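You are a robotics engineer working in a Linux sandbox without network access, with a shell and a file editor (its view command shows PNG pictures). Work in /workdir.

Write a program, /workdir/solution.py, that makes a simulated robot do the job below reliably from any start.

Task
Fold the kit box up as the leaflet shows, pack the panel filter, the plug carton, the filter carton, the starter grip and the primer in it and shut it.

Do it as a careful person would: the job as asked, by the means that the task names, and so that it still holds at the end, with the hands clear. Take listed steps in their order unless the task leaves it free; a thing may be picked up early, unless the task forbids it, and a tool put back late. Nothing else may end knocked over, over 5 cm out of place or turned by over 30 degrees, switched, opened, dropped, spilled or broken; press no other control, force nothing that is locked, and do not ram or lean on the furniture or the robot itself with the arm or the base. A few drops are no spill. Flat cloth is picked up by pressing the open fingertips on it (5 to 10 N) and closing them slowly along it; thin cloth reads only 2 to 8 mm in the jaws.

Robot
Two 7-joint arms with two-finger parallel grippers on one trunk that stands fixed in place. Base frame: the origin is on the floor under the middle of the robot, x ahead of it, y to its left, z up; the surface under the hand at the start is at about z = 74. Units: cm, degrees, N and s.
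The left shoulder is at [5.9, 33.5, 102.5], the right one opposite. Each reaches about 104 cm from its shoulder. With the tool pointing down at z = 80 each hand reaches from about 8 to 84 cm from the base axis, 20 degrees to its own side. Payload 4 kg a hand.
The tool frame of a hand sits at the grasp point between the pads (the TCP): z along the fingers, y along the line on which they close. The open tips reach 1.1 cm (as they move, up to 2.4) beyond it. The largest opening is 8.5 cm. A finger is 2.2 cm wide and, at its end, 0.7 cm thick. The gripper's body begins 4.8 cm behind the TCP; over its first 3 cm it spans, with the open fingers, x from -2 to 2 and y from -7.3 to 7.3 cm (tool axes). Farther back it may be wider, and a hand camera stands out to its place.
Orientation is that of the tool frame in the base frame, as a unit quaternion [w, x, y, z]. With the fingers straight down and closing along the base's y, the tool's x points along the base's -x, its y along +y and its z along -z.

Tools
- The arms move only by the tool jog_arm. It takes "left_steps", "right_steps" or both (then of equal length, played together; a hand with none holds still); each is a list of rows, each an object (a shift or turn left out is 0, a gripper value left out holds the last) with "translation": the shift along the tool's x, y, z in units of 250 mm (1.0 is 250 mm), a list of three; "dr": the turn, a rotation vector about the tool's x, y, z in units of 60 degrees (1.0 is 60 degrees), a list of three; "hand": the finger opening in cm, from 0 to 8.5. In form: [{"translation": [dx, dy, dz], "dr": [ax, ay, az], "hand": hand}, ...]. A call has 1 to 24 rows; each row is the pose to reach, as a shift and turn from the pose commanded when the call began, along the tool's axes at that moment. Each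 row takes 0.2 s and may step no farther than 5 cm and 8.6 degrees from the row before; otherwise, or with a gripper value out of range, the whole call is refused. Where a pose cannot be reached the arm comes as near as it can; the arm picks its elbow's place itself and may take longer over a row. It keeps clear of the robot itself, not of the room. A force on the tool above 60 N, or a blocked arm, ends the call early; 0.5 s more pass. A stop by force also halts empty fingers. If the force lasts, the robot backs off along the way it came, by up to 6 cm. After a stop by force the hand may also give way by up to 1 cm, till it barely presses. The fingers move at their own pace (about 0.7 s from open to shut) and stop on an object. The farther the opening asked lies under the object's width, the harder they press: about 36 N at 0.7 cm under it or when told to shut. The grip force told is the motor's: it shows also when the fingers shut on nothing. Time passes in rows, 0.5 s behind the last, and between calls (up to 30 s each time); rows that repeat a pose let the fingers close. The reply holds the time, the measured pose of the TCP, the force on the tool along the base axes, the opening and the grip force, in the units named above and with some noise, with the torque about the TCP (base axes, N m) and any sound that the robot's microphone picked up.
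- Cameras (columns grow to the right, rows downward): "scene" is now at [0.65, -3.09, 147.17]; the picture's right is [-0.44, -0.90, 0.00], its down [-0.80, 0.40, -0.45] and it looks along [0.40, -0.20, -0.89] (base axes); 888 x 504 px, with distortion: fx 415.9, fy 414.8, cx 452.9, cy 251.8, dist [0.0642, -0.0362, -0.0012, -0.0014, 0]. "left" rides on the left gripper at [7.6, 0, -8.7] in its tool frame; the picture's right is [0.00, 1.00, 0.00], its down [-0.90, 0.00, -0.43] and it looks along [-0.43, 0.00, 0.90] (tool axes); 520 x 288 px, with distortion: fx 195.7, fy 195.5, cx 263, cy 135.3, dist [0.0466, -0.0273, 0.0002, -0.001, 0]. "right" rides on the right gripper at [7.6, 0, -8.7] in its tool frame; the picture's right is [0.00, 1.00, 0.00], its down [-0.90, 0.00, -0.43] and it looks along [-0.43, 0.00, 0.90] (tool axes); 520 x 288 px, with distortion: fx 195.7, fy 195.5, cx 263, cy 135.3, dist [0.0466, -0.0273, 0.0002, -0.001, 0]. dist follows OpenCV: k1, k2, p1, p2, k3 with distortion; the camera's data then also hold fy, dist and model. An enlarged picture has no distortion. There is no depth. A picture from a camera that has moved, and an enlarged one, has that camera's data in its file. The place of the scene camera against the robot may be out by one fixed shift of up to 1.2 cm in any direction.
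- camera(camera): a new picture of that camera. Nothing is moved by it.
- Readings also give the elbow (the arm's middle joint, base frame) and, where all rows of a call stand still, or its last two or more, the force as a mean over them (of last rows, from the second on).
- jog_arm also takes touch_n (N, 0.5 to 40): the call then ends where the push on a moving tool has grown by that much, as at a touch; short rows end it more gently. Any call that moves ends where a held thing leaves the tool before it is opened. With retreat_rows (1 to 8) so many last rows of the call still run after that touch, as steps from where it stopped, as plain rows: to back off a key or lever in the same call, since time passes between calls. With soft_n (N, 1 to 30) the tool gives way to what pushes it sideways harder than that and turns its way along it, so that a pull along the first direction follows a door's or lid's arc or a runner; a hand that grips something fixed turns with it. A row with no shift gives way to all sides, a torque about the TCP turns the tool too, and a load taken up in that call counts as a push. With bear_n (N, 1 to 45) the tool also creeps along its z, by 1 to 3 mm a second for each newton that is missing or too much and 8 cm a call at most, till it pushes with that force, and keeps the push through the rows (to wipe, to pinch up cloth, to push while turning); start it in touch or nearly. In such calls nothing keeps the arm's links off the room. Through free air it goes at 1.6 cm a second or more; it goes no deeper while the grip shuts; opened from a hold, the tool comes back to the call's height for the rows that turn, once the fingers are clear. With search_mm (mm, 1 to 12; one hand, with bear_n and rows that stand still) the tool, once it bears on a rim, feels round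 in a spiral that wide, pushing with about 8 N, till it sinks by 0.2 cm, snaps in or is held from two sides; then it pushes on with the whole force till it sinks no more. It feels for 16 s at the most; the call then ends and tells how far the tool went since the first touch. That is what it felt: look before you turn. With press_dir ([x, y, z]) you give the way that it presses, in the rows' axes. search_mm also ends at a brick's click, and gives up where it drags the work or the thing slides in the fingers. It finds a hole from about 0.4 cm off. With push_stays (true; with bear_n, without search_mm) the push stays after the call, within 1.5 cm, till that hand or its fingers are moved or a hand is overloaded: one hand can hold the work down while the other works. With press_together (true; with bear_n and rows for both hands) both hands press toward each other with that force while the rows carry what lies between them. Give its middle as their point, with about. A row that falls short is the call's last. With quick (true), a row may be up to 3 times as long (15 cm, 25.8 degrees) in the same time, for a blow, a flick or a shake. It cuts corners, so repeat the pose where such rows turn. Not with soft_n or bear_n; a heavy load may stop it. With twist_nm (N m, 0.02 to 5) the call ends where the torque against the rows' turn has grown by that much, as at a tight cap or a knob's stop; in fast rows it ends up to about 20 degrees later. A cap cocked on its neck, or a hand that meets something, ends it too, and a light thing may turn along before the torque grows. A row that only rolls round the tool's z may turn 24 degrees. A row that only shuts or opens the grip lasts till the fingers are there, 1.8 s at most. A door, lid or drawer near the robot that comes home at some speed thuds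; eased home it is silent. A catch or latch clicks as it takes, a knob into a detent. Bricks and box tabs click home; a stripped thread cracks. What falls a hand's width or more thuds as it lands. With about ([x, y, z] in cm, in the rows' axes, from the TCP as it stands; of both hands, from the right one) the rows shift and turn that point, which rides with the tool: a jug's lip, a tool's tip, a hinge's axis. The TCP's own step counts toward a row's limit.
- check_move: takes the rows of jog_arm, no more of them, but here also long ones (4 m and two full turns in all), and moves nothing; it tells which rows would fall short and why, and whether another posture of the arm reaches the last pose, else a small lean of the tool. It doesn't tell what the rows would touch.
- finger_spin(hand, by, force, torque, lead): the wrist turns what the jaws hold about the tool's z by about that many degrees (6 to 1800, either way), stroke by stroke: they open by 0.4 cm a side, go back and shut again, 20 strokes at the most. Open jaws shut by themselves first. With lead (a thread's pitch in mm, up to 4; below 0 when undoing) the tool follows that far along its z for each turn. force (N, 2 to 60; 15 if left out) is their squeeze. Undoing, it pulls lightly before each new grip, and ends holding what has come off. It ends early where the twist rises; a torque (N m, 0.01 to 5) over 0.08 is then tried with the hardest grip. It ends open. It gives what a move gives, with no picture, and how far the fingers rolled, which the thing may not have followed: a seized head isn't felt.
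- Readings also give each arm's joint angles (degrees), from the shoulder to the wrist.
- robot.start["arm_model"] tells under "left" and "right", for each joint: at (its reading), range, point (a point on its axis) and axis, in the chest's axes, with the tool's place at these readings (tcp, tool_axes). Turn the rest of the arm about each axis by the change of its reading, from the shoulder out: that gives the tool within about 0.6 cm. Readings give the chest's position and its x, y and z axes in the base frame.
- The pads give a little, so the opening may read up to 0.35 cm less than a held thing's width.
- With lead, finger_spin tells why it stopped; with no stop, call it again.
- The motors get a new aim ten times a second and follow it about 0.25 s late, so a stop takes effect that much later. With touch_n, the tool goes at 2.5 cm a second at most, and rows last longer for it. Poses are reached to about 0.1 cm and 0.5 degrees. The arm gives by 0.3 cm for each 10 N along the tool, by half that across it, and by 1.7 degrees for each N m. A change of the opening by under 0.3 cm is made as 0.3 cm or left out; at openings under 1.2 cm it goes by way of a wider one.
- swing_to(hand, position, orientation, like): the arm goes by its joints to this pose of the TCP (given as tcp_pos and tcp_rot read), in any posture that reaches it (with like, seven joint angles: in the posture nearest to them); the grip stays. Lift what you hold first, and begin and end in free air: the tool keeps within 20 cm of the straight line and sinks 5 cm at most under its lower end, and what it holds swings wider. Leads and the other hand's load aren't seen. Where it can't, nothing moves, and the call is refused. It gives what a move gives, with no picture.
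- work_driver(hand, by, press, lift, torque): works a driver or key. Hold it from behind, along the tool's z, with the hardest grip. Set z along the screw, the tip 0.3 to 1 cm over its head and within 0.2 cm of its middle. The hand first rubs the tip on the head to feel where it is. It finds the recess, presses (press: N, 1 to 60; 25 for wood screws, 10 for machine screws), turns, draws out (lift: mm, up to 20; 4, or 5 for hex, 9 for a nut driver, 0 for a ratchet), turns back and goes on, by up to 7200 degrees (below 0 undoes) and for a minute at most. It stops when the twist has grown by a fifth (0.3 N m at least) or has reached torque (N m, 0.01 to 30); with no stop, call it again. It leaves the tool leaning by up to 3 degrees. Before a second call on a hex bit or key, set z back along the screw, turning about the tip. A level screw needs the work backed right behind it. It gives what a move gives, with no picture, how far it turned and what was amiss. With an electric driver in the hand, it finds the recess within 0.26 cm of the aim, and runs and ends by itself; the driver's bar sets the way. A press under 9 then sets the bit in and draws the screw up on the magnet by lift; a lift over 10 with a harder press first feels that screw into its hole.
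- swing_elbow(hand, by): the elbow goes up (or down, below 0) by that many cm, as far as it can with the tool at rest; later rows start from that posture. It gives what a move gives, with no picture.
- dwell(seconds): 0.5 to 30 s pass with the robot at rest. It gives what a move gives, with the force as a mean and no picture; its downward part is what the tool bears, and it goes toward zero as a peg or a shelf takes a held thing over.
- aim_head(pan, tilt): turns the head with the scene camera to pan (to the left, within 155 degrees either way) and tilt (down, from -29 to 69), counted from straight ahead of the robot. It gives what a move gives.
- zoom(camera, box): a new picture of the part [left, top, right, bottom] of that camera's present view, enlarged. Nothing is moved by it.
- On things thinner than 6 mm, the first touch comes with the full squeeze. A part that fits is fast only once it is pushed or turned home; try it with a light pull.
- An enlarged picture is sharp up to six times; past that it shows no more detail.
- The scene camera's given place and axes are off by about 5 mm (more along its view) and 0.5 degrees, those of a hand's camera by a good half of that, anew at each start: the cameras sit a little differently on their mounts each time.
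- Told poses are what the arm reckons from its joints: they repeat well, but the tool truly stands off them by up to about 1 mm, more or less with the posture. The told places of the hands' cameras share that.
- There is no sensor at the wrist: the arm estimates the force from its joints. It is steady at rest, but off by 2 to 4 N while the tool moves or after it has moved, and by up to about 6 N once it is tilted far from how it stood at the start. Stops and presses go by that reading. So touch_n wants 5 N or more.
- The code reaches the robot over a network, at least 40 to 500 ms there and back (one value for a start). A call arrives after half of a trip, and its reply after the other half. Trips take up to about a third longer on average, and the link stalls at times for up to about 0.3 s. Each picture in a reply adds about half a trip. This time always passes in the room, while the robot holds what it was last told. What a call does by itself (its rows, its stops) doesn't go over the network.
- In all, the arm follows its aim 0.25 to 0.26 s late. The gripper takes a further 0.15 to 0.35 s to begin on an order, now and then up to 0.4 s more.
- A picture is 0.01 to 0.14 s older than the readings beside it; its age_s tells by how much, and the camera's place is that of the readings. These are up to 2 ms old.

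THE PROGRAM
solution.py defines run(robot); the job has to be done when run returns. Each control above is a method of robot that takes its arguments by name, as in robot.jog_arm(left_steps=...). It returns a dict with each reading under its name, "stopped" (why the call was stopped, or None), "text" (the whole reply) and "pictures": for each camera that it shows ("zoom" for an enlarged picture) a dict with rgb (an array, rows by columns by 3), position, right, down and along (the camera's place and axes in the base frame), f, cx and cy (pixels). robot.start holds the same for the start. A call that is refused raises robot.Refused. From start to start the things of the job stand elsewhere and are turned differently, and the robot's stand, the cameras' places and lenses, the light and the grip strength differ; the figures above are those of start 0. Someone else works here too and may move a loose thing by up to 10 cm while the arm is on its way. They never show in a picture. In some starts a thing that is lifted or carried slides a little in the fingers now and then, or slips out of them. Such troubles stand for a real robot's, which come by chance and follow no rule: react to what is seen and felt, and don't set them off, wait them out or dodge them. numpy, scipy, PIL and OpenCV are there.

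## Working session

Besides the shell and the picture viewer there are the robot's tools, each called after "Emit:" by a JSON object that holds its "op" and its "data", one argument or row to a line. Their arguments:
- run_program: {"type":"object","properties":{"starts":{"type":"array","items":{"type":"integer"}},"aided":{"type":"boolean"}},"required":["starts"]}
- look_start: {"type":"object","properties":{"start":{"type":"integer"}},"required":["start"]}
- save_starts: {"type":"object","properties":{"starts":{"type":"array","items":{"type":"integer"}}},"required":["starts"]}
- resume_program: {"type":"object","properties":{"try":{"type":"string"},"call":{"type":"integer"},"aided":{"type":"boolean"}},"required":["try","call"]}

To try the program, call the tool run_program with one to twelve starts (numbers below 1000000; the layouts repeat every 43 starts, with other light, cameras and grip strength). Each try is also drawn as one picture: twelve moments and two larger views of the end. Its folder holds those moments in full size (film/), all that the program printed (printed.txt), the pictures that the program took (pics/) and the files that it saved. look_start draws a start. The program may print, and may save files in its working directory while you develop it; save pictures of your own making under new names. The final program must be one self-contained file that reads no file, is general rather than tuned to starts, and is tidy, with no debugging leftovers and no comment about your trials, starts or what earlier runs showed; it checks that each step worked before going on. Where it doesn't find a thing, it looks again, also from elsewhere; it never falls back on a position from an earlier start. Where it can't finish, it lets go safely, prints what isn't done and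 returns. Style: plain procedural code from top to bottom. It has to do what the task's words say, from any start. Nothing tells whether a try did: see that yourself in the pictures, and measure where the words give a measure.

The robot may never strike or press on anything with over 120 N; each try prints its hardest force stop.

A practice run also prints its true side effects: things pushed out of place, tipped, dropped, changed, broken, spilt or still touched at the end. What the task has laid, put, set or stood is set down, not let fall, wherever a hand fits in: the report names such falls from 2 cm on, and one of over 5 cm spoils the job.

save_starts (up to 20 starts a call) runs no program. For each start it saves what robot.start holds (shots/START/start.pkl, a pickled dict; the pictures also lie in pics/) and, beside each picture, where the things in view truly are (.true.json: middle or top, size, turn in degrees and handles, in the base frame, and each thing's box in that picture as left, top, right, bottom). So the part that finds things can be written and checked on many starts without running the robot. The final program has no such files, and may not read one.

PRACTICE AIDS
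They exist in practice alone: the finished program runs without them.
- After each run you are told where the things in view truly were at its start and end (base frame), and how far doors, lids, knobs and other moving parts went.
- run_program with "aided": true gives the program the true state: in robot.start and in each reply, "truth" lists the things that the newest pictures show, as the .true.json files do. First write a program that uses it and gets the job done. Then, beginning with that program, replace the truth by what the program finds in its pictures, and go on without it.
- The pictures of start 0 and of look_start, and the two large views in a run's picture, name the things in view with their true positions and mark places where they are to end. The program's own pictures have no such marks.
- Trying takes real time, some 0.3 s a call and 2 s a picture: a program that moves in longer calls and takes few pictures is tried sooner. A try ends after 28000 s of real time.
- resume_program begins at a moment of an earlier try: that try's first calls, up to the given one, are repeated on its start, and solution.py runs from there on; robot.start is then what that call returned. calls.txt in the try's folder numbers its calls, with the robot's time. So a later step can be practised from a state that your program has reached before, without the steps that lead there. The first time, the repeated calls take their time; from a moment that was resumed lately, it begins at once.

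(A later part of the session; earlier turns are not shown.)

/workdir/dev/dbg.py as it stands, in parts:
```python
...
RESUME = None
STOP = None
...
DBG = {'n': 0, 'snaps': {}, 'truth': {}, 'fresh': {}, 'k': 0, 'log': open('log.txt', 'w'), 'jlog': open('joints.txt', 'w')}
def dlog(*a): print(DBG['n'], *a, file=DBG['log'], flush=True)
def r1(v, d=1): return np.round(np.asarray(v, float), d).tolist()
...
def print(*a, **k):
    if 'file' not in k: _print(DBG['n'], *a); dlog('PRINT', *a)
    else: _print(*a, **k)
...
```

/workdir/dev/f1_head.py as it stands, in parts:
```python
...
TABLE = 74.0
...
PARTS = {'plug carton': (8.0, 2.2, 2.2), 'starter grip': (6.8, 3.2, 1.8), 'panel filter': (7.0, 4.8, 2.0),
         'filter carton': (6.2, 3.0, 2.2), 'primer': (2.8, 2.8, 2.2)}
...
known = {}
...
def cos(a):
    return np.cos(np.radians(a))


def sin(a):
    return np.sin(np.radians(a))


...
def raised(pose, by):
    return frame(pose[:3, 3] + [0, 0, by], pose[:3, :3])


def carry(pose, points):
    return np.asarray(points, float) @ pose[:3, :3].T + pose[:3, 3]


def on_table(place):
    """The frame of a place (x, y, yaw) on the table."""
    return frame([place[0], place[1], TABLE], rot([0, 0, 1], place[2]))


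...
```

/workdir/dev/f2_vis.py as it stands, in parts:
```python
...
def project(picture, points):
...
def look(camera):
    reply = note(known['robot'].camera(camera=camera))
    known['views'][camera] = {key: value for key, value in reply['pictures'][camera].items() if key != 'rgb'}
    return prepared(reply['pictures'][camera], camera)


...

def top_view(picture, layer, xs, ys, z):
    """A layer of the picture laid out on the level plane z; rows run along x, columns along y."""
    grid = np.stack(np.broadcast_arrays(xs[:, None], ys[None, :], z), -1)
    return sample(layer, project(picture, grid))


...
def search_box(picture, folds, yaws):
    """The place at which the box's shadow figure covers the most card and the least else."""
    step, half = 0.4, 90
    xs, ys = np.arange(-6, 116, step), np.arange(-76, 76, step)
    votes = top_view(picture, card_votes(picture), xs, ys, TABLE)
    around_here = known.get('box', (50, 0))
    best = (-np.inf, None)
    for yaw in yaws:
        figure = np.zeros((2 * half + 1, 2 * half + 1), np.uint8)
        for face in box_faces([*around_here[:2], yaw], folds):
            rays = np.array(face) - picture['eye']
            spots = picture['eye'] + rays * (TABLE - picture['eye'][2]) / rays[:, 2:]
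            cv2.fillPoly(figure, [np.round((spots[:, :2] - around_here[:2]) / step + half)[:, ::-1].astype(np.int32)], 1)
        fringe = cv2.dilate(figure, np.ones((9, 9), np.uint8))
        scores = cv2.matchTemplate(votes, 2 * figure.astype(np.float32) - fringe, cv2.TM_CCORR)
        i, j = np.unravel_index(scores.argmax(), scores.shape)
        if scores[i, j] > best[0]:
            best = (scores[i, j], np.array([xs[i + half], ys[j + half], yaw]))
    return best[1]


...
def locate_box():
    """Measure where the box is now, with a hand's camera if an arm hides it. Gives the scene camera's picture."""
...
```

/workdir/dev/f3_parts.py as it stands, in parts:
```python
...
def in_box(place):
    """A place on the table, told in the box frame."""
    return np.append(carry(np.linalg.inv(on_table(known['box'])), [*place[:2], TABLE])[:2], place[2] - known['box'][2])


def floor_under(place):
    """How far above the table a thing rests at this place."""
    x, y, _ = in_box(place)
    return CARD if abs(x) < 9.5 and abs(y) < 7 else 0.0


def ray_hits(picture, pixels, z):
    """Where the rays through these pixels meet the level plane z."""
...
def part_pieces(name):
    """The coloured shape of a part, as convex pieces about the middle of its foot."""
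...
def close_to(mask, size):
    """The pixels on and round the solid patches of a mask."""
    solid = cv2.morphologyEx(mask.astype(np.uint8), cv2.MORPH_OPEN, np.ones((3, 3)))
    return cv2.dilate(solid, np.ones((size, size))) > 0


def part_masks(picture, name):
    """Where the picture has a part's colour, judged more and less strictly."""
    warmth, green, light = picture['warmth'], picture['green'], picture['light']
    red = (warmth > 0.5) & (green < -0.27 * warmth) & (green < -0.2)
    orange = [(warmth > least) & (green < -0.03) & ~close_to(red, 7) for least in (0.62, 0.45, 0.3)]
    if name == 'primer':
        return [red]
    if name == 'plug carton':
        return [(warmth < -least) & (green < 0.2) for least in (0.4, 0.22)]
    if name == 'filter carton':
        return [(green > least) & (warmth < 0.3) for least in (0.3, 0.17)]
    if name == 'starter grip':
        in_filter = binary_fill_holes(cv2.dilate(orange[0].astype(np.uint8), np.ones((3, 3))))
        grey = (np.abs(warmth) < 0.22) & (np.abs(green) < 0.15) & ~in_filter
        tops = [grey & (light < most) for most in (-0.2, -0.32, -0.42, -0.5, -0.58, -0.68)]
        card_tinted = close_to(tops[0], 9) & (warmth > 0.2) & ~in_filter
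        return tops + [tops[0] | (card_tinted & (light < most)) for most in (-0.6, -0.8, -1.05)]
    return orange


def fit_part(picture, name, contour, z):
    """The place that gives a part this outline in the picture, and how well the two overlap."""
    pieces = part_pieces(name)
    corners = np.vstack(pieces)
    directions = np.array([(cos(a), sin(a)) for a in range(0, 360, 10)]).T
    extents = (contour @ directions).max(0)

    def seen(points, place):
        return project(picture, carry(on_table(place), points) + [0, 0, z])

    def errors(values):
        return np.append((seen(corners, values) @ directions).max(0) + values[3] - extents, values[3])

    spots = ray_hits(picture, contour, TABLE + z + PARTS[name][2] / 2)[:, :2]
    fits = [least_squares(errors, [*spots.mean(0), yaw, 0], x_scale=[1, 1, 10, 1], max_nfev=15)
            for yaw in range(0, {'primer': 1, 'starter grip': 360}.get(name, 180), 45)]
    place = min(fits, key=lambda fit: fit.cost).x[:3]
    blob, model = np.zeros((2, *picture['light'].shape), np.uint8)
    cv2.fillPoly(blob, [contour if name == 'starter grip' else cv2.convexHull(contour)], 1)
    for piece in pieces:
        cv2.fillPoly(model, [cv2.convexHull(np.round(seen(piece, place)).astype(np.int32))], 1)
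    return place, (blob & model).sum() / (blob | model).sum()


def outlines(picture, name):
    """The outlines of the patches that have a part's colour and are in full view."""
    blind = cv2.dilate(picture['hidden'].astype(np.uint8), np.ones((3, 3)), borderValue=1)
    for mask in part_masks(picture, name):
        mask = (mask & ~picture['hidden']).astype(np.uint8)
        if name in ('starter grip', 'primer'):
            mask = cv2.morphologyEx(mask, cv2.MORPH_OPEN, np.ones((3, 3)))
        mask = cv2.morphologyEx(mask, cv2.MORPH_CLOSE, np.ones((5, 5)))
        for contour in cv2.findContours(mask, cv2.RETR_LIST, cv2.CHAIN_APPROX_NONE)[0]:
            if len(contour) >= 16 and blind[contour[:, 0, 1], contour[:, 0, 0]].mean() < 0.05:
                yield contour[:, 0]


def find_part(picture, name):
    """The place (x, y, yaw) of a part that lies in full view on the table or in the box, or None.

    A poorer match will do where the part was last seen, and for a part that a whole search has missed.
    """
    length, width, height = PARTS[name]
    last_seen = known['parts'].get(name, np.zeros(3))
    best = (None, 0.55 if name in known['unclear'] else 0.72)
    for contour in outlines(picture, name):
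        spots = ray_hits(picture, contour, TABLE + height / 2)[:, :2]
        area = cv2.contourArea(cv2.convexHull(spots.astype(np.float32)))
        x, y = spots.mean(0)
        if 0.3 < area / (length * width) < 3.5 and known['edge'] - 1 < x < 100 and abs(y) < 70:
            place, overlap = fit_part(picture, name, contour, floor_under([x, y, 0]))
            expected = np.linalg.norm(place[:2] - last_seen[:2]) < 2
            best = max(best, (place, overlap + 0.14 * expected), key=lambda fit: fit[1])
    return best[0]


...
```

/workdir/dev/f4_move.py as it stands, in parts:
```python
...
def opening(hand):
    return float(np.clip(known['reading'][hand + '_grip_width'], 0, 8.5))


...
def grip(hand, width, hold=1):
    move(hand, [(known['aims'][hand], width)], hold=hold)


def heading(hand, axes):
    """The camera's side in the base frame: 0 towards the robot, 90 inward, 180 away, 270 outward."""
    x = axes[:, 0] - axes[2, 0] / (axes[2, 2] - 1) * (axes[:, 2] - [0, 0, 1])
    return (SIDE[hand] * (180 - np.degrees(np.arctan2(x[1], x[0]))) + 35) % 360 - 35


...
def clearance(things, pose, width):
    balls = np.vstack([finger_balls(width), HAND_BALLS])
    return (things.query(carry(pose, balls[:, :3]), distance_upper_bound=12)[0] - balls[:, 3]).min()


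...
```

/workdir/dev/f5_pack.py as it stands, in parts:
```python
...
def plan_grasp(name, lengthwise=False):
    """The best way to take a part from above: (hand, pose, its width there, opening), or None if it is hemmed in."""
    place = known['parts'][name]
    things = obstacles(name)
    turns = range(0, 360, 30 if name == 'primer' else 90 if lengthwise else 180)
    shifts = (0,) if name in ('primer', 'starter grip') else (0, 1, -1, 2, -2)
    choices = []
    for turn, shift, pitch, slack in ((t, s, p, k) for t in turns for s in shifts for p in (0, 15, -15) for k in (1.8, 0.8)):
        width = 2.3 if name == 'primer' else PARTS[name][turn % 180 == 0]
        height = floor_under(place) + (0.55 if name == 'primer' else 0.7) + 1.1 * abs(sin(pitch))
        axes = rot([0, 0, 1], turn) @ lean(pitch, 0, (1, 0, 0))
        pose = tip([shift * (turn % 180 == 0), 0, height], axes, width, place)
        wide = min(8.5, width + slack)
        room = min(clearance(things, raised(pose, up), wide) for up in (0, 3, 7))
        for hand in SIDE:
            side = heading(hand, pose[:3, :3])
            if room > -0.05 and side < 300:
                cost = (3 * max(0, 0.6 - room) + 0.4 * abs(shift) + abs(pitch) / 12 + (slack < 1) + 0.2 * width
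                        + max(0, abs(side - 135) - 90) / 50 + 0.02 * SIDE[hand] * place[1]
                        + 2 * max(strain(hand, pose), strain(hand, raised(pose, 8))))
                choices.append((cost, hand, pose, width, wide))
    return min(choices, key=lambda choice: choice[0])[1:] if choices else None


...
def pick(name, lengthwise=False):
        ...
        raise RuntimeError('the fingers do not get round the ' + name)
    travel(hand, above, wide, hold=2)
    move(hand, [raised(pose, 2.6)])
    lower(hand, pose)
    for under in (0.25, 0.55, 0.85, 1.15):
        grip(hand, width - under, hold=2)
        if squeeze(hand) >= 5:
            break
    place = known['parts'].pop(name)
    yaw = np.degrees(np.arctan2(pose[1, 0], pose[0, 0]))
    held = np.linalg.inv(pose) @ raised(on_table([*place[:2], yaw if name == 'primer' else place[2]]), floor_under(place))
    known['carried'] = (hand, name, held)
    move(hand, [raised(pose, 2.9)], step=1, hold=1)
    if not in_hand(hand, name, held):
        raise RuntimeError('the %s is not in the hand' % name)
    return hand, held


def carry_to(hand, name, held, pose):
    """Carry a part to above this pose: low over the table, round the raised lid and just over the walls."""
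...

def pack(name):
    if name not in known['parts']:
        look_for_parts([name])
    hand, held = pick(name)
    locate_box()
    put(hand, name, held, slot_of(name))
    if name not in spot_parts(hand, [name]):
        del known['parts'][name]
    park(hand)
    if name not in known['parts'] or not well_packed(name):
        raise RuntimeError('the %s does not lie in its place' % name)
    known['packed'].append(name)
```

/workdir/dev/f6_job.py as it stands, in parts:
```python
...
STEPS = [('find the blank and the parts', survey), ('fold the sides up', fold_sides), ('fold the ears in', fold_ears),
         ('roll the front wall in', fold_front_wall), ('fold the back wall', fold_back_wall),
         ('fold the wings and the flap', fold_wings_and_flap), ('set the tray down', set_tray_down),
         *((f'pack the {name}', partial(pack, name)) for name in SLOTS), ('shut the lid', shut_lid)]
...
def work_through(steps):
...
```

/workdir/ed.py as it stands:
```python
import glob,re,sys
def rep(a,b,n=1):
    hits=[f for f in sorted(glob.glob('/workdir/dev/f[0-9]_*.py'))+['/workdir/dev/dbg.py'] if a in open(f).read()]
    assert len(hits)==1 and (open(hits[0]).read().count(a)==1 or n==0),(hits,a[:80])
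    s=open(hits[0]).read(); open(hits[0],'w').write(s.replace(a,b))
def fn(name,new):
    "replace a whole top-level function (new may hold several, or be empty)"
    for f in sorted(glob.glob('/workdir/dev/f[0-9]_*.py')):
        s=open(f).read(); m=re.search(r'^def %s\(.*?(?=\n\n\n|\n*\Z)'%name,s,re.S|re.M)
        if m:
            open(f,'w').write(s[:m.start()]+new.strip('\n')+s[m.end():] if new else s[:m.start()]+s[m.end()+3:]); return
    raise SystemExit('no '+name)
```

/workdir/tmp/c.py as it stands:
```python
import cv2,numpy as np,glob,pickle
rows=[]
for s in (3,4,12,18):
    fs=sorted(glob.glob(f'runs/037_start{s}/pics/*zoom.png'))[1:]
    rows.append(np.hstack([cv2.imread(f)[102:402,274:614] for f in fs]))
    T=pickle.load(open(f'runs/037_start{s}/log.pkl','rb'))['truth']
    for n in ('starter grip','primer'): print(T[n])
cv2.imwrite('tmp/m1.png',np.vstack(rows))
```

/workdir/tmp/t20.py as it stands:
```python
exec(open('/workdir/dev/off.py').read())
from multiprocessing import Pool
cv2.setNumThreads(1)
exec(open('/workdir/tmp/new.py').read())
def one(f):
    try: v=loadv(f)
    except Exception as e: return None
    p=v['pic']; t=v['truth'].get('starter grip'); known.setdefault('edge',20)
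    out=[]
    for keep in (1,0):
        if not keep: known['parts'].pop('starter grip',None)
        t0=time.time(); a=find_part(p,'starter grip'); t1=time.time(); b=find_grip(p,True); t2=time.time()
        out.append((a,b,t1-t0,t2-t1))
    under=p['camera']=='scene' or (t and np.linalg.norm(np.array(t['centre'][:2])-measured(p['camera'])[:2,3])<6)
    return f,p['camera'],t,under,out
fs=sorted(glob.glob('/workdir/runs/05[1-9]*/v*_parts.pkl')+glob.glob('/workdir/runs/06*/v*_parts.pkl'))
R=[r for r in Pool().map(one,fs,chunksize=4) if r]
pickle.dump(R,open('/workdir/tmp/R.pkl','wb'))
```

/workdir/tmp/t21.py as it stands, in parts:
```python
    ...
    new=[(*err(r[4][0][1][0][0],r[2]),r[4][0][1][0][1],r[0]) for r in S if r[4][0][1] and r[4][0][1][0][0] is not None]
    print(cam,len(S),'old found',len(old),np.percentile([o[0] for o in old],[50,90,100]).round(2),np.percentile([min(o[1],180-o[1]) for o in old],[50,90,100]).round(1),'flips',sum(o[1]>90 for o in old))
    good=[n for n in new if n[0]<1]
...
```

View /workdir/tmp/o.png

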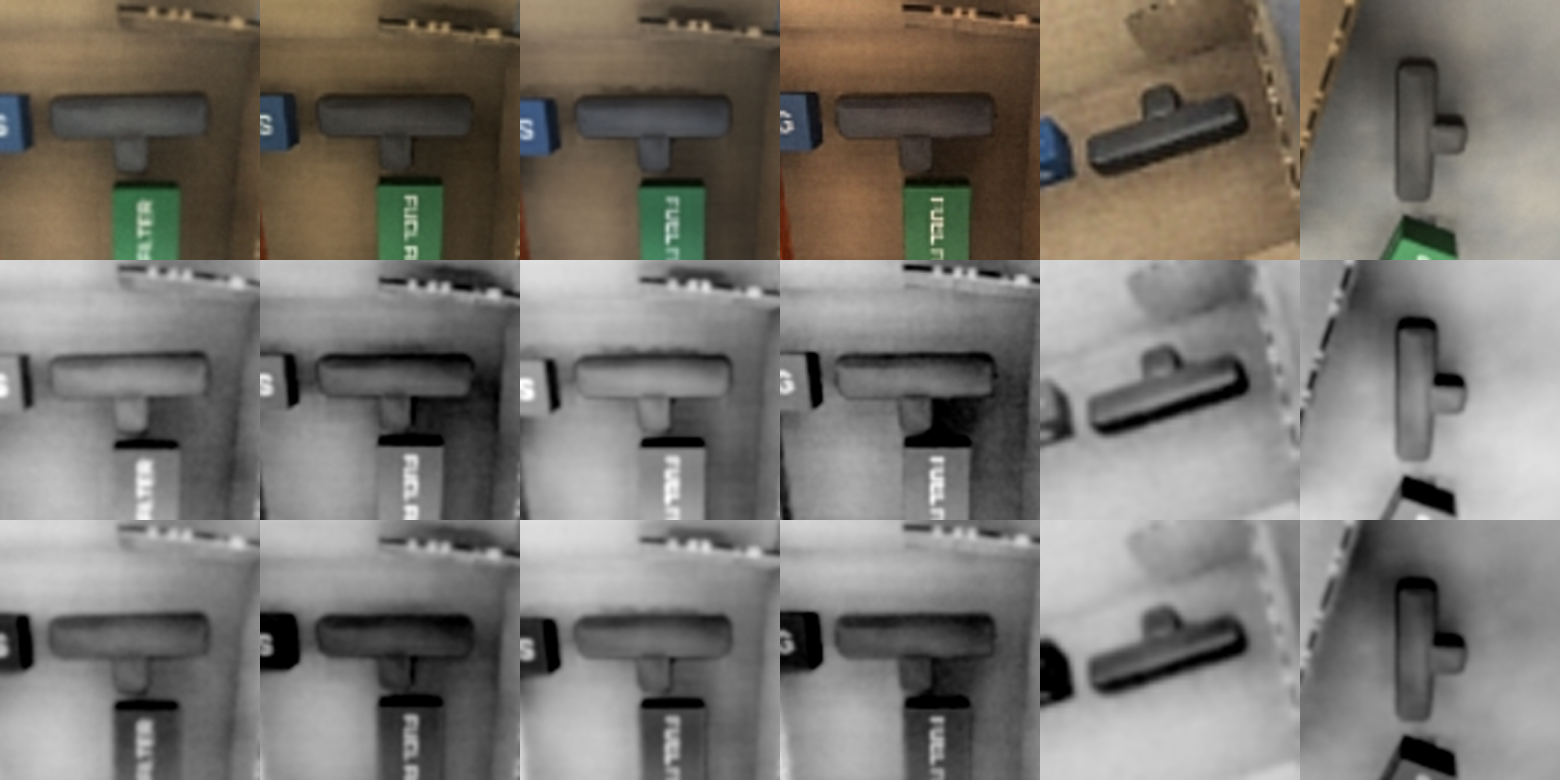

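```bash
cd /workdir && cat > tmp/new.py <<'E'
def fit_grip(picture, spot, z):
    """The place near a spot at which the starter grip's outline lies best on sharp steps to dark grey, and how well.

    Shadows can be as dark as the grip, but their edges are soft.
    """
    step, half, level = 0.12, 42, TABLE + z + 0.9
    xs, ys = (v + step * np.arange(-half - 25, half + 26) for v in spot)
    warmth, light = picture['warmth'], picture['light']
    dark = ((np.abs(warmth) < 0.3) & (light < -0.2) | (np.abs(warmth) < 0.6) & (light < -0.6)) & (np.abs(picture['green']) < 0.15)
    dark = top_view(picture, dark & ~picture['hidden'], xs, ys, level)
    slopes = np.dstack(np.gradient(top_view(picture, light + 2 * (z > 0) * warmth, xs, ys, level), step))
    slopes = (slopes / np.hypot(np.linalg.norm(slopes, axis=2, keepdims=True), 0.4)).astype(np.float32)

    def best_at(yaw):
        figure = np.zeros((2 * half + 1, 2 * half + 1), np.uint8)
        for piece in part_pieces('starter grip'):
            rays = carry(on_table([*spot, yaw]), piece + [0, 0, z]) - picture['eye']
            cells = ((picture['eye'] + rays * (level - picture['eye'][2]) / rays[:, 2:])[:, :2] - spot) / step + half
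            cv2.fillPoly(figure, [cv2.convexHull(np.round(8 * cells[:, ::-1]).astype(np.int32))], 1, shift=3)
        figure = figure.astype(np.float32)
        edges = np.dstack(np.gradient(-cv2.GaussianBlur(figure, (0, 0), 0.8)))
        scores = (cv2.matchTemplate(slopes, edges, cv2.TM_CCORR) / np.linalg.norm(edges, axis=2).sum()
                  * cv2.matchTemplate(dark, figure, cv2.TM_CCORR) / figure.sum())
        i, j = np.unravel_index(scores.argmax(), scores.shape)
        return np.array([xs[i + half], ys[j + half], yaw]), scores[i, j]

    return max(map(best_at, range(0, 360, 4)), key=lambda fit: fit[1])

def find_grip(picture, dbg=False):
    name='starter grip'
    length, width, height = PARTS[name]
    seeds = []
    for contour in outlines(picture, name):
        spots = ray_hits(picture, contour, TABLE + height / 2)[:, :2]
        area = cv2.contourArea(cv2.convexHull(spots.astype(np.float32)))
        x, y = spots.mean(0)
        if 0.3 < area / (length * width) < 3.5 and known['edge'] - 1 < x < 100 and abs(y) < 70:
            if all(np.hypot(x - a, y - b) > 1.5 for a, b in seeds): seeds.append((x, y))
    return sorted((fit_grip(picture, np.array(s), floor_under([*s, 0])) for s in seeds), key=lambda b: -b[1])
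E
python3 - <<'E'
s=open('/workdir/tmp/t20.py').read()
s=s.replace("for keep in (1,0):","for keep in (1,):").replace("a=find_part(p,'starter grip');","a=None;")
s=s.replace("    out=[]\n","    out=[]\n    if p['camera']=='scene' and hash(round(p['rgb'].sum()))%4 and not (t and floor_under([*t['centre'][:2],0])): return None\n")
open('/workdir/tmp/t20.py','w').write(s)
s=open('/workdir/tmp/t21.py').read()
s=s.replace("    print(cam,len(S),'old","    print(cam,len(S))\n    if old: print(cam,len(S),'old")
open('/workdir/tmp/t21.py','w').write(s)
E
export OMP_NUM_THREADS=1 OPENBLAS_NUM_THREADS=1; time python3 tmp/t20.py; python3 tmp/t21.py | sed 's/np.float[0-9]*//g' | cut -c1-600
```

```text
scene 66
   new good 66 [0.21 0.34 0.85] [1.  1.5 2. ] flips 0 score [0.79 0.79 0.8  0.84]
   bad []
   low [((0.79), (0.1), '062_start50/v015_2_parts.pkl'), ((0.79), (0.1), '064_start50/v200_50_parts.pkl'), ((0.79), (0.2), '062_start50/v203_56_parts.pkl'), ((0.79), (0.2), '062_start50/v216_60_parts.pkl')]
hand under 84
   new good 84 [0.1  0.21 0.36] [1.  2.7 4. ] flips 0 score [0.6  0.61 0.7  0.78]
   bad []
   low [((0.6), (0.2), '057_start7/v375_98_parts.pkl'), ((0.61), (0.1), '062_start57/v311_82_parts.pkl'), ((0.61), (0.4), '052_start7/v361_97_parts.pkl'), ((0.62), (0.2), '057_start8/v332_90_parts.pkl')]
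hand far 138
   new good 39 [0.13 0.22 0.66] [1. 2. 4.] flips 0 score [0.46 0.6  0.71 0.77]
   bad [((0.54), (15.9), '052_start7/v332_92_parts.pkl'), ((0.52), (14.6), '051_start19/v316_84_parts.pkl'), ((0.51), (15.3), '057_start7/v346_93_parts.pkl'), ((0.5), (16.3), '057_start7/v378_99_parts.pkl'), ((0.48), (16.6), '062_start50/v368_99_parts.pkl'), ((0.47), (42.3), '062_start57/v324_83_parts.pkl')]
   low [((0.46), (0.7), '052_start7/v364_98_parts.pkl'), ((0.65), (0.2), '062_start43/v344_87_parts.pkl'), ((0.71), (0.1), '051_start19/v329_86_parts.pkl'), ((0.71), (0.1), '052_start16/v372_94_parts.pkl')]
false [(0.6, [93.0, -67.0, 144.0], '057_start18/v249_73_parts.pkl'), (0.59, [93.0, -67.0, 144.0], '057_start18/v329_89_parts.pkl'), (0.59, [93.0, -67.0, 144.0], '057_start18/v052_14_parts.pkl'), (0.58, [93.0, -67.0, 144.0], '057_start18/v182_52_parts.pkl'), (0.55, [55.0, -11.0, 40.0], '062_start57/v295_79_parts.pkl'), (0.54, [61.0, -67.0, 268.0], '057_start14/v039_10_parts.pkl'), (0.54, [59.0, 17.0, 128.0], '052_start7/v332_92_parts.pkl'), (0.54, [56.0, -11.0, 44.0], '062_start57/v295_79_parts.pkl'), (0.53, [86.0, -64.0, 140.0], '052_start5/v017_3_parts.pkl'), (0.53, [86.0, -65.0, 140.0], '062
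time 3.0299027760823566e-07 0.7412751846843295
real	1m52.516s
user	3m28.930s
sys	0m1.028s
```

```bash
cd /workdir && python3 - <<'E'
from ed import *
rep('''        grey = (np.abs(warmth) < 0.22) & (np.abs(green) < 0.15) & ~in_filter
        tops = [grey & (light < most) for most in (-0.2, -0.32, -0.42, -0.5, -0.58, -0.68)]
        card_tinted = close_to(tops[0], 9) & (warmth > 0.2) & ~in_filter
        return tops + [tops[0] | (card_tinted & (light < most)) for most in (-0.6, -0.8, -1.05)]
''','''        return [(np.abs(warmth) < tint) & (np.abs(green) < 0.15) & (light < most) & ~in_filter
                for tint, most in ((0.25, -0.2), (0.25, -0.35), (0.25, -0.5), (0.6, -0.6))]
''')
fn('fit_part','''
def fit_part(picture, name, contour, z):
    """The place that gives a convex part this outline in the picture, and how well the two overlap."""
    corners = part_pieces(name)[0]
    directions = np.array([(cos(a), sin(a)) for a in range(0, 360, 10)]).T
    extents = (contour @ directions).max(0)

    def seen(place):
        return project(picture, carry(on_table(place), corners) + [0, 0, z])

    def errors(values):
        return np.append((seen(values) @ directions).max(0) + values[3] - extents, values[3])

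    spots = ray_hits(picture, contour, TABLE + z + PARTS[name][2] / 2)[:, :2]
    fits = [least_squares(errors, [*spots.mean(0), yaw, 0], x_scale=[1, 1, 10, 1], max_nfev=15)
            for yaw in ((0,) if name == 'primer' else (0, 45, 90, 135))]
    place = min(fits, key=lambda fit: fit.cost).x[:3]
    blob, model = (cv2.fillPoly(np.zeros(picture['light'].shape, np.uint8), [cv2.convexHull(outline)], 1)
                   for outline in (contour, np.round(seen(place)).astype(np.int32)))
    return place, (blob & model).sum() / (blob | model).sum()


def fit_grip(picture, spot, z):
    """The place near a spot at which the starter grip's outline lies best on sharp steps to dark grey, and how well.

    Shadows can be as dark as the grip, but their edges are soft.
    """
    step, half, level = 0.12, 42, TABLE + z + 0.9
    xs, ys = (v + step * np.arange(-half - 25, half + 26) for v in spot)
    dark = top_view(picture, np.any(part_masks(picture, 'starter grip'), 0) & ~picture['hidden'], xs, ys, level)
    shade = top_view(picture, picture['light'] + 2 * (z > 0) * picture['warmth'], xs, ys, level)
    slopes = np.dstack(np.gradient(shade, step))
    slopes /= np.hypot(np.linalg.norm(slopes, axis=2, keepdims=True), 0.4)

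    def best_at(yaw):
        figure = np.zeros((2 * half + 1, 2 * half + 1), np.float32)
        for piece in part_pieces('starter grip'):
            corners = shadow_of(picture, carry(on_table([*spot, yaw]), piece + [0, 0, z]), level)
            cv2.fillPoly(figure, [cv2.convexHull(np.round(8 * ((corners - spot) / step + half))[:, ::-1].astype(np.int32))], 1, shift=3)
        edges = np.dstack(np.gradient(-cv2.GaussianBlur(figure, (0, 0), 0.8)))
        scores = (cv2.matchTemplate(slopes, edges, cv2.TM_CCORR) / np.linalg.norm(edges, axis=2).sum()
                  * cv2.matchTemplate(dark, figure, cv2.TM_CCORR) / figure.sum())
        i, j = np.unravel_index(scores.argmax(), scores.shape)
        return np.array([xs[i + half], ys[j + half], yaw]), scores[i, j]

    return max(map(best_at, range(0, 360, 4)), key=lambda fit: fit[1])
''')
rep('''            rays = np.array(face) - picture['eye']
            spots = picture['eye'] + rays * (TABLE - picture['eye'][2]) / rays[:, 2:]
            cv2.fillPoly(figure, [np.round((spots[:, :2] - around_here[:2]) / step + half)[:, ::-1].astype(np.int32)], 1)''',
'''            corners = shadow_of(picture, face, TABLE)
            cv2.fillPoly(figure, [np.round((corners - around_here[:2]) / step + half)[:, ::-1].astype(np.int32)], 1)''')
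rep('''def top_view(picture, layer''','''def shadow_of(picture, points, z):
    """The places (x, y) on the level plane z that the camera sees in line with these points."""
    rays = np.asarray(points) - picture['eye']
    return (picture['eye'] + rays * (z - picture['eye'][2]) / rays[:, 2:])[:, :2]


def top_view(picture, layer''')
rep('''    for contour in outlines(picture, name):
        spots = ray_hits(picture, contour, TABLE + height / 2)[:, :2]
        area = cv2.contourArea(cv2.convexHull(spots.astype(np.float32)))
        x, y = spots.mean(0)
        if 0.3 < area / (length * width) < 3.5 and known['edge'] - 1 < x < 100 and abs(y) < 70:
            place, overlap = fit_part(picture, name, contour, floor_under([x, y, 0]))
            expected = np.linalg.norm(place[:2] - last_seen[:2]) < 2
            best = max(best, (place, overlap + 0.14 * expected), key=lambda fit: fit[1])
    return best[0]''','''    fits, patches = [], {}
    for contour in outlines(picture, name):
        spots = ray_hits(picture, contour, TABLE + height / 2)[:, :2]
        area = cv2.contourArea(cv2.convexHull(spots.astype(np.float32)))
        x, y = spots.mean(0)
        if 0.3 < area / (length * width) < 3.5 and known['edge'] - 1 < x < 95 and abs(y) < 60:
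            if name == 'starter grip':
                patches[round(x / 2), round(y / 2)] = (x, y)
            else:
                fits.append(fit_part(picture, name, contour, floor_under([x, y, 0])))
    fits += [fit_grip(picture, spot, floor_under([*spot, 0])) for spot in patches.values()]
    fits = [(place, match + 0.14 * (np.linalg.norm(place[:2] - last_seen[:2]) < 2)) for place, match in fits]
    return max(fits + [(None, 0.55 if name in known['unclear'] else 0.72)], key=lambda fit: fit[1])[0]''')
rep('''    best = (None, 0.55 if name in known['unclear'] else 0.72)
''','')
E
cat > tmp/new.py <<'E'
_fg=fit_grip
def find_grip(p,d):
    L=[]
    def fg(*a): r=_fg(*a); L.append(r); return r
    globals()['fit_grip']=fg; find_part(p,'starter grip'); return sorted(L,key=lambda b:-b[1])
E
export OMP_NUM_THREADS=1 OPENBLAS_NUM_THREADS=1; time python3 tmp/t20.py; python3 tmp/t21.py | sed 's/np.float[0-9]*//g' | cut -c1-500;  ./mk from=062_start57:307:8 tries=3
```

```text
scene 66
   new good 66 [0.22 0.33 0.88] [1.  1.5 2. ] flips 0 score [0.79 0.79 0.8  0.84]
   bad []
   low [((0.79), (0.2), '062_start50/v015_2_parts.pkl'), ((0.79), (0.2), '062_start50/v203_56_parts.pkl'), ((0.79), (0.2), '064_start50/v015_2_parts.pkl'), ((0.79), (0.2), '064_start50/v056_14_parts.pkl')]
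hand under 84
   new good 84 [0.1  0.23 0.34] [1. 2. 4.] flips 0 score [0.6  0.61 0.71 0.78]
   bad []
   low [((0.6), (0.2), '057_start7/v375_98_parts.pkl'), ((0.61), (0.0), '062_start57/v311_82_parts.pkl'), ((0.61), (0.3), '052_start7/v361_97_parts.pkl'), ((0.62), (0.3), '057_start8/v332_90_parts.pkl')]
hand far 138
   new good 39 [0.12 0.21 0.63] [1. 2. 4.] flips 0 score [0.45 0.61 0.7  0.76]
   bad [((0.53), (39.2), '057_start2/v315_87_parts.pkl'), ((0.45), (5.8), '062_start43/v313_82_parts.pkl'), ((0.45), (2.0), '062_start17/v309_83_parts.pkl'), ((0.44), (1.9), '057_start8/v318_88_parts.pkl'), ((0.42), (2.4), '062_start50/v368_99_parts.pkl'), ((0.42), (2.4), '057_start7/v378_99_parts.pkl')]
   low [((0.45), (0.6), '052_start7/v364_98_parts.pkl'), ((0.65), (0.2), '062_start43/v344_87_parts.pkl'), ((0.69), (0.2), '057_start7/v391_101_parts.pkl'), ((0.7), (0.0), '052_start16/v372_94_parts.pkl')]
false [(0.55, [68.0, -20.0, 236.0], '051_start19/v267_75_parts.pkl'), (0.53, [73.0, -25.0, 56.0], '057_start2/v315_87_parts.pkl'), (0.49, [47.0, -14.0, 208.0], '065_start57/v358_22_parts.pkl'), (0.48, [47.0, -14.0, 208.0], '065_start57/v328_8_parts.pkl'), (0.47, [49.0, -0.0, 88.0], '062_start17/v306_82_parts.pkl'), (0.47, [47.0, -14.0, 208.0], '065_start57/v354_20_parts.pkl'), (0.46, [46.0, -11.0, 164.0], '057_start8/v332_90_parts.pkl'), (0.45, [43.0, 6.0, 256.0], '057_start14/v164_44_parts.pkl'
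time 3.3279259999593097e-07 0.9728582360678248
real	2m27.636s
user	3m49.638s
sys	0m1.249s
```

Emit:
{"op": "resume_program", "data": {
  "try": "runs/062_start57",
  "call": 307,
  "aided": true
}}

```text
start 57: the program ran to its end; ended at 814 s after 115 calls; force stops 0; side effects: none; picture: runs/066_start57/film.png
truly, at the start (base frame, cm): kit box middle [52.1, 1.0, 74.1], turned -103.0 degrees; panel filter middle [43.9, 25.8, 75.0], turned 91.0 degrees; kit box inside top [52.2, 1.0, 74.3], turned -103.0 degrees; plug carton middle [55.9, 31.0, 75.1], turned 153.0 degrees; filter carton middle [34.3, -17.0, 75.1], turned -9.0 degrees; starter grip middle [51.9, -31.2, 74.9], turned 173.0 degrees; primer middle [37.0, 27.1, 75.1], turned 38.0 degrees; kit box right side middle [49.4, -10.8, 74.1], turned to 0.0 degrees (shut 90.0, open 0.0); kit box right back ear middle [58.8, -12.9, 74.1], turned to 0.0 degrees (shut 90.0, open 0.0); kit box right front ear middle [39.9, -8.7, 74.1], turned to -0.0 degrees (shut 90.0, open 0.0); kit box back wall middle [61.5, -1.1, 74.1], turned to -0.0 degrees (shut 90.0, open 0.0); kit box right lid wing middle [68.2, -13.9, 74.1], turned to 0.0 degrees (shut 90.0, open 0.0); kit box front wall middle [42.7, 3.1, 74.1], turned to -0.0 degrees (shut 90.0, open 0.0); kit box lid middle [70.4, -3.1, 74.1], turned to 0.0 degrees (shut 90.0, open 0.0); kit box wall top middle [40.0, 3.7, 74.1], turned to -0.0 degrees (shut 90.0, open 0.0); kit box inner wall middle [37.3, 4.3, 74.1], turned to -0.0 degrees (shut 90.0, open 0.0)
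truly, at the end (base frame, cm): kit box middle [44.3, -2.3, 74.1], turned -102.0 degrees; kit box inside top [44.5, -2.3, 74.3], turned -102.0 degrees; kit box right side middle [42.3, -11.7, 76.6], turned to 89.4 degrees (shut 90.0, open 0.0); kit box right lid wing middle [42.8, -11.4, 77.1], turned to 88.6 degrees (shut 90.0, open 0.0); kit box left side middle [46.3, 7.2, 76.6], turned to 89.4 degrees (shut 90.0, open 0.0); kit box left lid wing middle [46.6, 6.7, 77.1], turned to 89.2 degrees (shut 90.0, open 0.0); kit box left front ear middle [39.0, 5.8, 76.6], turned to 89.6 degrees (shut 90.0, open 0.0); kit box right front ear middle [36.2, -7.4, 76.6], turned to 89.6 degrees (shut 90.0, open 0.0); kit box right back ear middle [49.5, -10.5, 76.6], turned to 89.4 degrees (shut 90.0, open 0.0); kit box left back ear middle [52.4, 3.1, 76.6], turned to 89.7 degrees (shut 90.0, open 0.0); kit box wall top middle [37.6, -0.8, 79.1], turned to 74.1 degrees (shut 90.0, open 0.0); kit box lid middle [45.0, -2.4, 78.9], turned to 93.6 degrees (shut 90.0, open 0.0); kit box inner wall middle [38.0, -0.9, 76.8], turned to 104.7 degrees (shut 90.0, open 0.0); kit box lid flap middle [38.4, -1.0, 76.8], turned to 86.1 degrees (shut 90.0, open 0.0); kit box front wall middle [37.3, -0.8, 76.6], turned to 89.7 degrees (shut 90.0, open 0.0); kit box back wall middle [51.4, -3.8, 76.6], turned to 87.5 degrees (shut 90.0, open 0.0)
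truly, parts that move: kit box right side turns from 90 (shut) to 0 (open) degrees: 0 at the start, 0 to 89.4 on the way, 89.4 at the end; kit box right back ear turns from 90 (shut) to 0 (open) degrees: 0 at the start, 0 to 90 on the way, 89.4 at the end; kit box right front ear turns from 90 (shut) to 0 (open) degrees: -0 at the start, -0 to 89.6 on the way, 89.6 at the end; kit box back wall turns from 90 (shut) to 0 (open) degrees: -0 at the start, -0 to 90.5 on the way, 87.5 at the end; kit box right lid wing turns from 90 (shut) to 0 (open) degrees: 0 at the start, 0 to 89.6 on the way, 88.6 at the end; kit box front wall turns from 90 (shut) to 0 (open) degrees: -0 at the start, -0 to 90.5 on the way, 89.7 at the end; kit box lid turns from 90 (shut) to 0 (open) degrees: 0 at the start, 0 to 93.6 on the way, 93.6 at the end; kit box wall top turns from 90 (shut) to 0 (open) degrees: -0 at the start, -0 to 74.1 on the way, 74.1 at the end
422 The kit box is folded, packed and shut.
422 end t=811
```

```bash
cd /workdir && cat > dev/c5.py <<'E'

DROPS = DROPS_HERE
def custom():
    real = put
    def dropping(hand, name, held, place):
        if DROPS.get(name) and floor_under(place):
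            x, y, d = DROPS[name].pop(0)
            place = np.append(carry(on_table(known['box']), [x, y, 0])[:2], known['box'][2] + d)
            poses = [on_table(place + [0, 0, turn]) @ np.linalg.inv(held) for turn in (0, 180)]
            pose = min(poses, key=lambda pose: abs(heading(hand, pose[:3, :3]) - 150))
            carry_to(hand, name, held, pose); grip(hand, min(8.5, opening(hand) + 1.5), hold=3)
            look(hand); t = DBG['fresh'].get(name)
            dlog('PRINT dropped', name, t and (r1(in_box([*t['centre'][:2], t['yaw']])), t['centre'][2], t['tilt']))
            raise RuntimeError('dropped for the test')
        return real(hand, name, held, place)
    globals()['put'] = dropping
    def logged(i, what, step):
        def s():
            dlog('=== STEP', i, what); step()
        return what, s
    work_through([logged(i, *s) for i, s in enumerate(STEPS)][RESUME['step']:STOP])
E
sed "s/DROPS_HERE/{'plug carton':[(0,-5.2,0)],'starter grip':[(7.6,0,80)],'panel filter':[(-3,2,50)],'filter carton':[(7.8,-2,90)],'primer':[(-4.6,-1.6,0)]}/" dev/c5.py > tmp/c.py; ./mk from=064_start47:267:6 with=tmp/c.py
```

```text
(no output)
```

Emit:
{"op": "resume_program", "data": {
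  "try": "runs/064_start47",
  "call": 267,
  "aided": true
}}

```text
start 47: the program ran to its end; ended at 782 s after 98 calls; force stops 0; side effects: plug carton was let fall 4 cm into its place; picture: runs/067_start47/film.png
truly, at the start (base frame, cm): kit box middle [42.8, 16.9, 74.1], turned -103.0 degrees; panel filter middle [47.4, 37.4, 75.0], turned -94.0 degrees; kit box inside top [42.9, 16.9, 74.3], turned -103.0 degrees; plug carton middle [35.9, 37.9, 75.1], turned 20.0 degrees; filter carton middle [32.8, -19.3, 75.1], turned 25.0 degrees; starter grip middle [47.7, -16.7, 74.9], turned -161.0 degrees; primer middle [76.7, 19.6, 75.1], turned 24.0 degrees; kit box right back ear middle [49.3, 2.9, 74.1], turned to 0.0 degrees (shut 90.0, open 0.0); kit box right side middle [40.0, 5.1, 74.1], turned to 0.0 degrees (shut 90.0, open 0.0); kit box right lid wing middle [58.7, 1.8, 74.1], turned to 0.0 degrees (shut 90.0, open 0.0); kit box left side middle [45.6, 28.7, 74.1], turned to 0.0 degrees (shut 90.0, open 0.0); kit box right front ear middle [30.5, 7.4, 74.1], turned to -0.0 degrees (shut 90.0, open 0.0); kit box left front ear middle [36.1, 30.9, 74.1], turned to -0.0 degrees (shut 90.0, open 0.0); kit box back wall middle [52.1, 14.7, 74.1], turned to -0.0 degrees (shut 90.0, open 0.0); kit box left back ear middle [54.9, 26.5, 74.1], turned to 0.0 degrees (shut 90.0, open 0.0); kit box lid middle [61.0, 12.6, 74.1], turned to -0.0 degrees (shut 90.0, open 0.0)
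truly, at the end (base frame, cm): kit box middle [48.0, 25.8, 75.2], turned -95.0 degrees; panel filter middle [49.1, 37.5, 75.0], turned -82.0 degrees; kit box inside top [48.1, 25.8, 75.4], turned -95.0 degrees; plug carton middle [42.8, 25.7, 76.4], turned -95.0 degrees; filter carton middle [32.8, -19.3, 75.1], turned 25.0 degrees; starter grip middle [47.7, -16.7, 74.9], turned -161.0 degrees; kit box left side middle [48.7, 35.2, 78.8], turned to 88.3 degrees (shut 90.0, open 0.0); kit box left back ear middle [55.7, 31.9, 78.6], turned to 81.1 degrees (shut 90.0, open 0.0); kit box wall top middle [41.1, 25.8, 80.2], turned to 73.4 degrees (shut 90.0, open 0.0); kit box inner wall middle [41.5, 26.0, 77.9], turned to 105.4 degrees (shut 90.0, open 0.0); kit box front wall middle [40.8, 26.1, 77.7], turned to 89.7 degrees (shut 90.0, open 0.0); kit box left lid wing middle [65.6, 32.7, 83.2], turned to 90.6 degrees (shut 90.0, open 0.0); kit box back wall middle [57.3, 24.9, 76.4], turned to 27.0 degrees (shut 90.0, open 0.0); kit box lid middle [65.4, 23.8, 80.3], turned to -1.3 degrees (shut 90.0, open 0.0); kit box right back ear middle [54.5, 18.0, 77.0], turned to 82.7 degrees (shut 90.0, open 0.0); kit box right side middle [47.1, 15.9, 76.6], turned to 88.6 degrees (shut 90.0, open 0.0)
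truly, parts that move: kit box right back ear turns from 90 (shut) to 0 (open) degrees: 0 at the start, -37.8 to 157.4 on the way, 82.7 at the end; kit box right side turns from 90 (shut) to 0 (open) degrees: 0 at the start, 0 to 149.8 on the way, 88.6 at the end; kit box right lid wing turns from 90 (shut) to 0 (open) degrees: 0 at the start, 0 to 171.3 on the way, 90.9 at the end; kit box left side turns from 90 (shut) to 0 (open) degrees: 0 at the start, 0 to 152.5 on the way, 88.3 at the end; kit box right front ear turns from 90 (shut) to 0 (open) degrees: -0 at the start, -37.9 to 157.7 on the way, 89.6 at the end; kit box left front ear turns from 90 (shut) to 0 (open) degrees: -0 at the start, -47.3 to 157.9 on the way, 89.9 at the end; kit box back wall turns from 90 (shut) to 0 (open) degrees: -0 at the start, -0 to 36.5 on the way, 27 at the end; kit box left back ear turns from 90 (shut) to 0 (open) degrees: 0 at the start, -47.3 to 154.9 on the way, 81.1 at the end
298 Trouble on the way to pack the plug carton: dropped for the test.
335 Trouble on the way to pack the plug carton: something is in the way of the left hand.
345 Trouble on the way to pack the plug carton: something is in the way of the left hand.
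353 Trouble on the way to pack the plug carton: something is in the way of the left hand.
363 Trouble on the way to pack the plug carton: something is in the way of the left hand.
365 Not done: pack the plug carton; pack the starter grip; pack the panel filter; pack the filter carton; pack the primer; shut the lid.
365 end t=782
```

```bash
cd /workdir && ./lg 067 | grep -v "LOC\|force on the tool changed" | cut -c1-150
```

```text
267 === STEP 6 set the tray down
273 ANG back wall 30 true None scene:[30]
286 PLACE [43.8, 9.7, -84.3] -> [43.8, 9.7, -84.3] [] edge 23.25
286 === STEP 7 pack the plug carton
286 GRASP plug carton ('left', [35.9, 38, 77.1], 199, [0, 0, -1], 2.2, 4)
288 GRASP plug carton ('left', [35.7, 37.8, 77.1], 200, [0, 0, -1], 2.2, 4)
294 HELD plug carton True [0.3, -0, -0] 0
298 PRINT dropped plug carton ([0.3, -5, 0.3], 75.4, 90)
298 PRINT Trouble on the way to pack the plug carton: dropped for the test.
300 === STEP 7 pack the plug carton
302 PART plug carton missed in scene
304 PART plug carton missed in scene
306 PART plug carton missed in scene
311 PART plug carton left err 0.26 0.3 tilt 90
312 GRASP plug carton ('left', [38.7, 8.7, 77.4], 96, [0, 0, -1], 2.2, 4)
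314 PART panel filter left err 1.55 -87.9 tilt 0
314 GRASP plug carton None
314 GRASP plug carton ('left', [39.1, 9, 76.4], 186, [-0.26, -0.03, -0.97], 8, 8.5)
314 GRASP plug carton ('left', [39.1, 9, 76.4], 186, [-0.26, -0.03, -0.97], 8, 8.5)
316 PART plug carton left err 0.30 -0 tilt 90
316 GRASP plug carton ('left', [38.5, 8.8, 77.4], 96, [0, 0, -1], 2.2, 4)
322 HELD plug carton True [-0.1, -0.5, -0] 90
328 PART plug carton left err 0.62 0.2 tilt 89
329 GRASP plug carton ('left', [36.6, 28.7, 77.1], 95, [0, 0, -1], 2.2, 4)
331 PART plug carton left err 0.69 -0.8 tilt 89
331 GRASP plug carton ('left', [36.6, 28.8, 77.1], 94, [0, 0, -1], 2.2, 4)
335 PRINT Trouble on the way to pack the plug carton: something is in the way of the left hand.
337 === STEP 7 pack the plug carton
337 GRASP plug carton ('left', [36.6, 28.8, 77.1], 94, [0, 0, -1], 2.2, 4)
339 PART plug carton left err 0.73 -0.1 tilt 89
339 GRASP plug carton ('left', [39.9, 28.1, 77.1], 95, [0, 0, -1], 2.2, 4)
341 PART plug carton left err 0.70 0.2 tilt 89
341 GRASP plug carton ('left', [39.4, 28.2, 77.1], 95, [0, 0, -1], 2.2, 4)
345 PRINT Trouble on the way to pack the plug carton: something is in the way of the left hand.
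347 === STEP 7 pack the plug carton
347 GRASP plug carton ('left', [39.4, 28.2, 77.1], 95, [0, 0, -1], 2.2, 4)
349 PART plug carton left err 0.71 0.6 tilt 89
349 GRASP plug carton ('left', [39.9, 28.1, 77.1], 95, [0, 0, -1], 2.2, 4)
353 PRINT Trouble on the way to pack the plug carton: something is in the way of the left hand.
355 === STEP 7 pack the plug carton
355 GRASP plug carton ('left', [39.9, 28.1, 77.1], 95, [0, 0, -1], 2.2, 4)
357 PART plug carton left err 0.43 0.4 tilt 90
357 GRASP plug carton ('left', [42.4, 26.3, 77.1], 85, [0, 0, -1], 2.2, 4)
359 PART plug carton left err 0.58 0.6 tilt 90
359 GRASP plug carton ('left', [42.2, 26.5, 77.1], 86, [0, 0, -1], 2.2, 4)
363 PRINT Trouble on the way to pack the plug carton: something is in the way of the left hand.
365 PRINT Not done: pack the plug carton; pack the starter grip; pack the panel filter; pack the filter carton; pack the primer; shut the lid.
365 PRINT end t=782
```

```bash
cd /workdir && ./lg 067 310 332 | cut -c1-170; ls runs/067_start47/pics | sed -n 1,60p | grep png | tr '\n' ' '
```

```text
310    . look_for_parts/travel l[-7, 0.7, 21.2] F[0, 1, 1] w8.53/0
311 PART plug carton left err 0.26 0.3 tilt 90
312    . stow/park l[-43.4, 1.5, 19.9] F[1, 1, 3] w8.53/0
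312 GRASP plug carton ('left', [38.7, 8.7, 77.4], 96, [0, 0, -1], 2.2, 4)
313    . pick/travel l[0.5, -5.1, 10.4] F[0, 0, 3] w8.53/0
314 PART panel filter left err 1.55 -87.9 tilt 0
314 GRASP plug carton None
314 GRASP plug carton ('left', [39.1, 9, 76.4], 186, [-0.26, -0.03, -0.97], 8, 8.5)
314 GRASP plug carton ('left', [39.1, 9, 76.4], 186, [-0.26, -0.03, -0.97], 8, 8.5)
315    . pick/travel l[0.3, -5, 9.5] F[-0, 1, 1] w8.53/0
316 PART plug carton left err 0.30 -0 tilt 90
316 GRASP plug carton ('left', [38.5, 8.8, 77.4], 96, [0, 0, -1], 2.2, 4)
317    . pick/travel l[0.3, -5.3, 9.2] F[1, 0, 1] w3.95/0
318    . set_aside/pick l[0.4, -5.3, 3.7] F[-0, 0, 2] w3.95/0
319    . pick/lower l[0.4, -5.3, 1.2] F[1, -0, 1] w3.95/0
320    . pick/grip l[0.4, -5.3, 1.1] F[1, 0, 0] w3.07/22
321    . set_aside/pick l[0.4, -5.3, 3.9] F[0, 1, 0] w3.07/22
322 HELD plug carton True [-0.1, -0.5, -0] 90
323    . put/carry_to l[-19, -5.9, 5] F[0, 0, 1] w3.07/22
324    . dropping/put l[-19, -5.9, 3.7] F[0, 1, 1] w3.07/22
325   TXT stopped in row 5 (left hand): the force on the tool changed by as much as was asked; the commanded pose now lies on the row's line, as far along as the tool got
325    . dropping/put l[-19, -5.8, 2.7] F[-0, 1, 1] w3.07/22
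326    . put/grip l[-19, -5.9, 2.8] F[-1, 1, -0] w3.8/0
327    . dropping/put l[-19.1, -5.9, 13] F[-0, 2, 1] w8.48/0
328 PART plug carton left err 0.62 0.2 tilt 89
329    . stow/park l[-43.5, 1.7, 19.7] F[0, -0, 1] w8.48/0
329 GRASP plug carton ('left', [36.6, 28.7, 77.1], 95, [0, 0, -1], 2.2, 4)
330    . pick/travel l[-19.7, -5.3, 10] F[0, 1, 2] w8.48/0
331 PART plug carton left err 0.69 -0.8 tilt 89
331 GRASP plug carton ('left', [36.6, 28.8, 77.1], 94, [0, 0, -1], 2.2, 4)
332    . pick/travel l[-19.7, -5.3, 8.9] F[0, 0, 2] w4.08/0
312_zoom.png 318_zoom.png 321_scene.png 323_scene.png 325_scene.png 327_scene.png 329_left.png 331_zoom.png 333_left.png 339_left.png 340_zoom.png 343_left.png 348_scene.png 350_scene.png 352_scene.png 354_scene.png 357_left.png 360_left.png 362_left.png 369_left.png 375_left.png 378_left.png 386_left.png 388_left.png 397_left.png 405_left.png 407_left.png 
```

```bash
cd /workdir && python3 - <<'E'
from ed import *
rep("        room = min(clearance(things, raised(pose, up), wide) for up in (0, 3, 7))\n",
    "        room = min(clearance(things, raised(pose, up), gap) for up, gap in ((0, width), (0, wide), (3, wide), (7, wide)))\n")
rep('''            break
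    place = known['parts'].pop(name)
''','''            break
    if opening(hand) > width + 0.5:
        raise RuntimeError('more than the %s is between the fingers' % name)
    place = known['parts'].pop(name)
''')
rep('''def pack(name):
    if name not in known['parts']:''','''def pack(name):
    locate_box()
    if name not in known['parts']:''')
E
./mk from=064_start47:267:6 with=tmp/c.py
```

```text
(no output)
```

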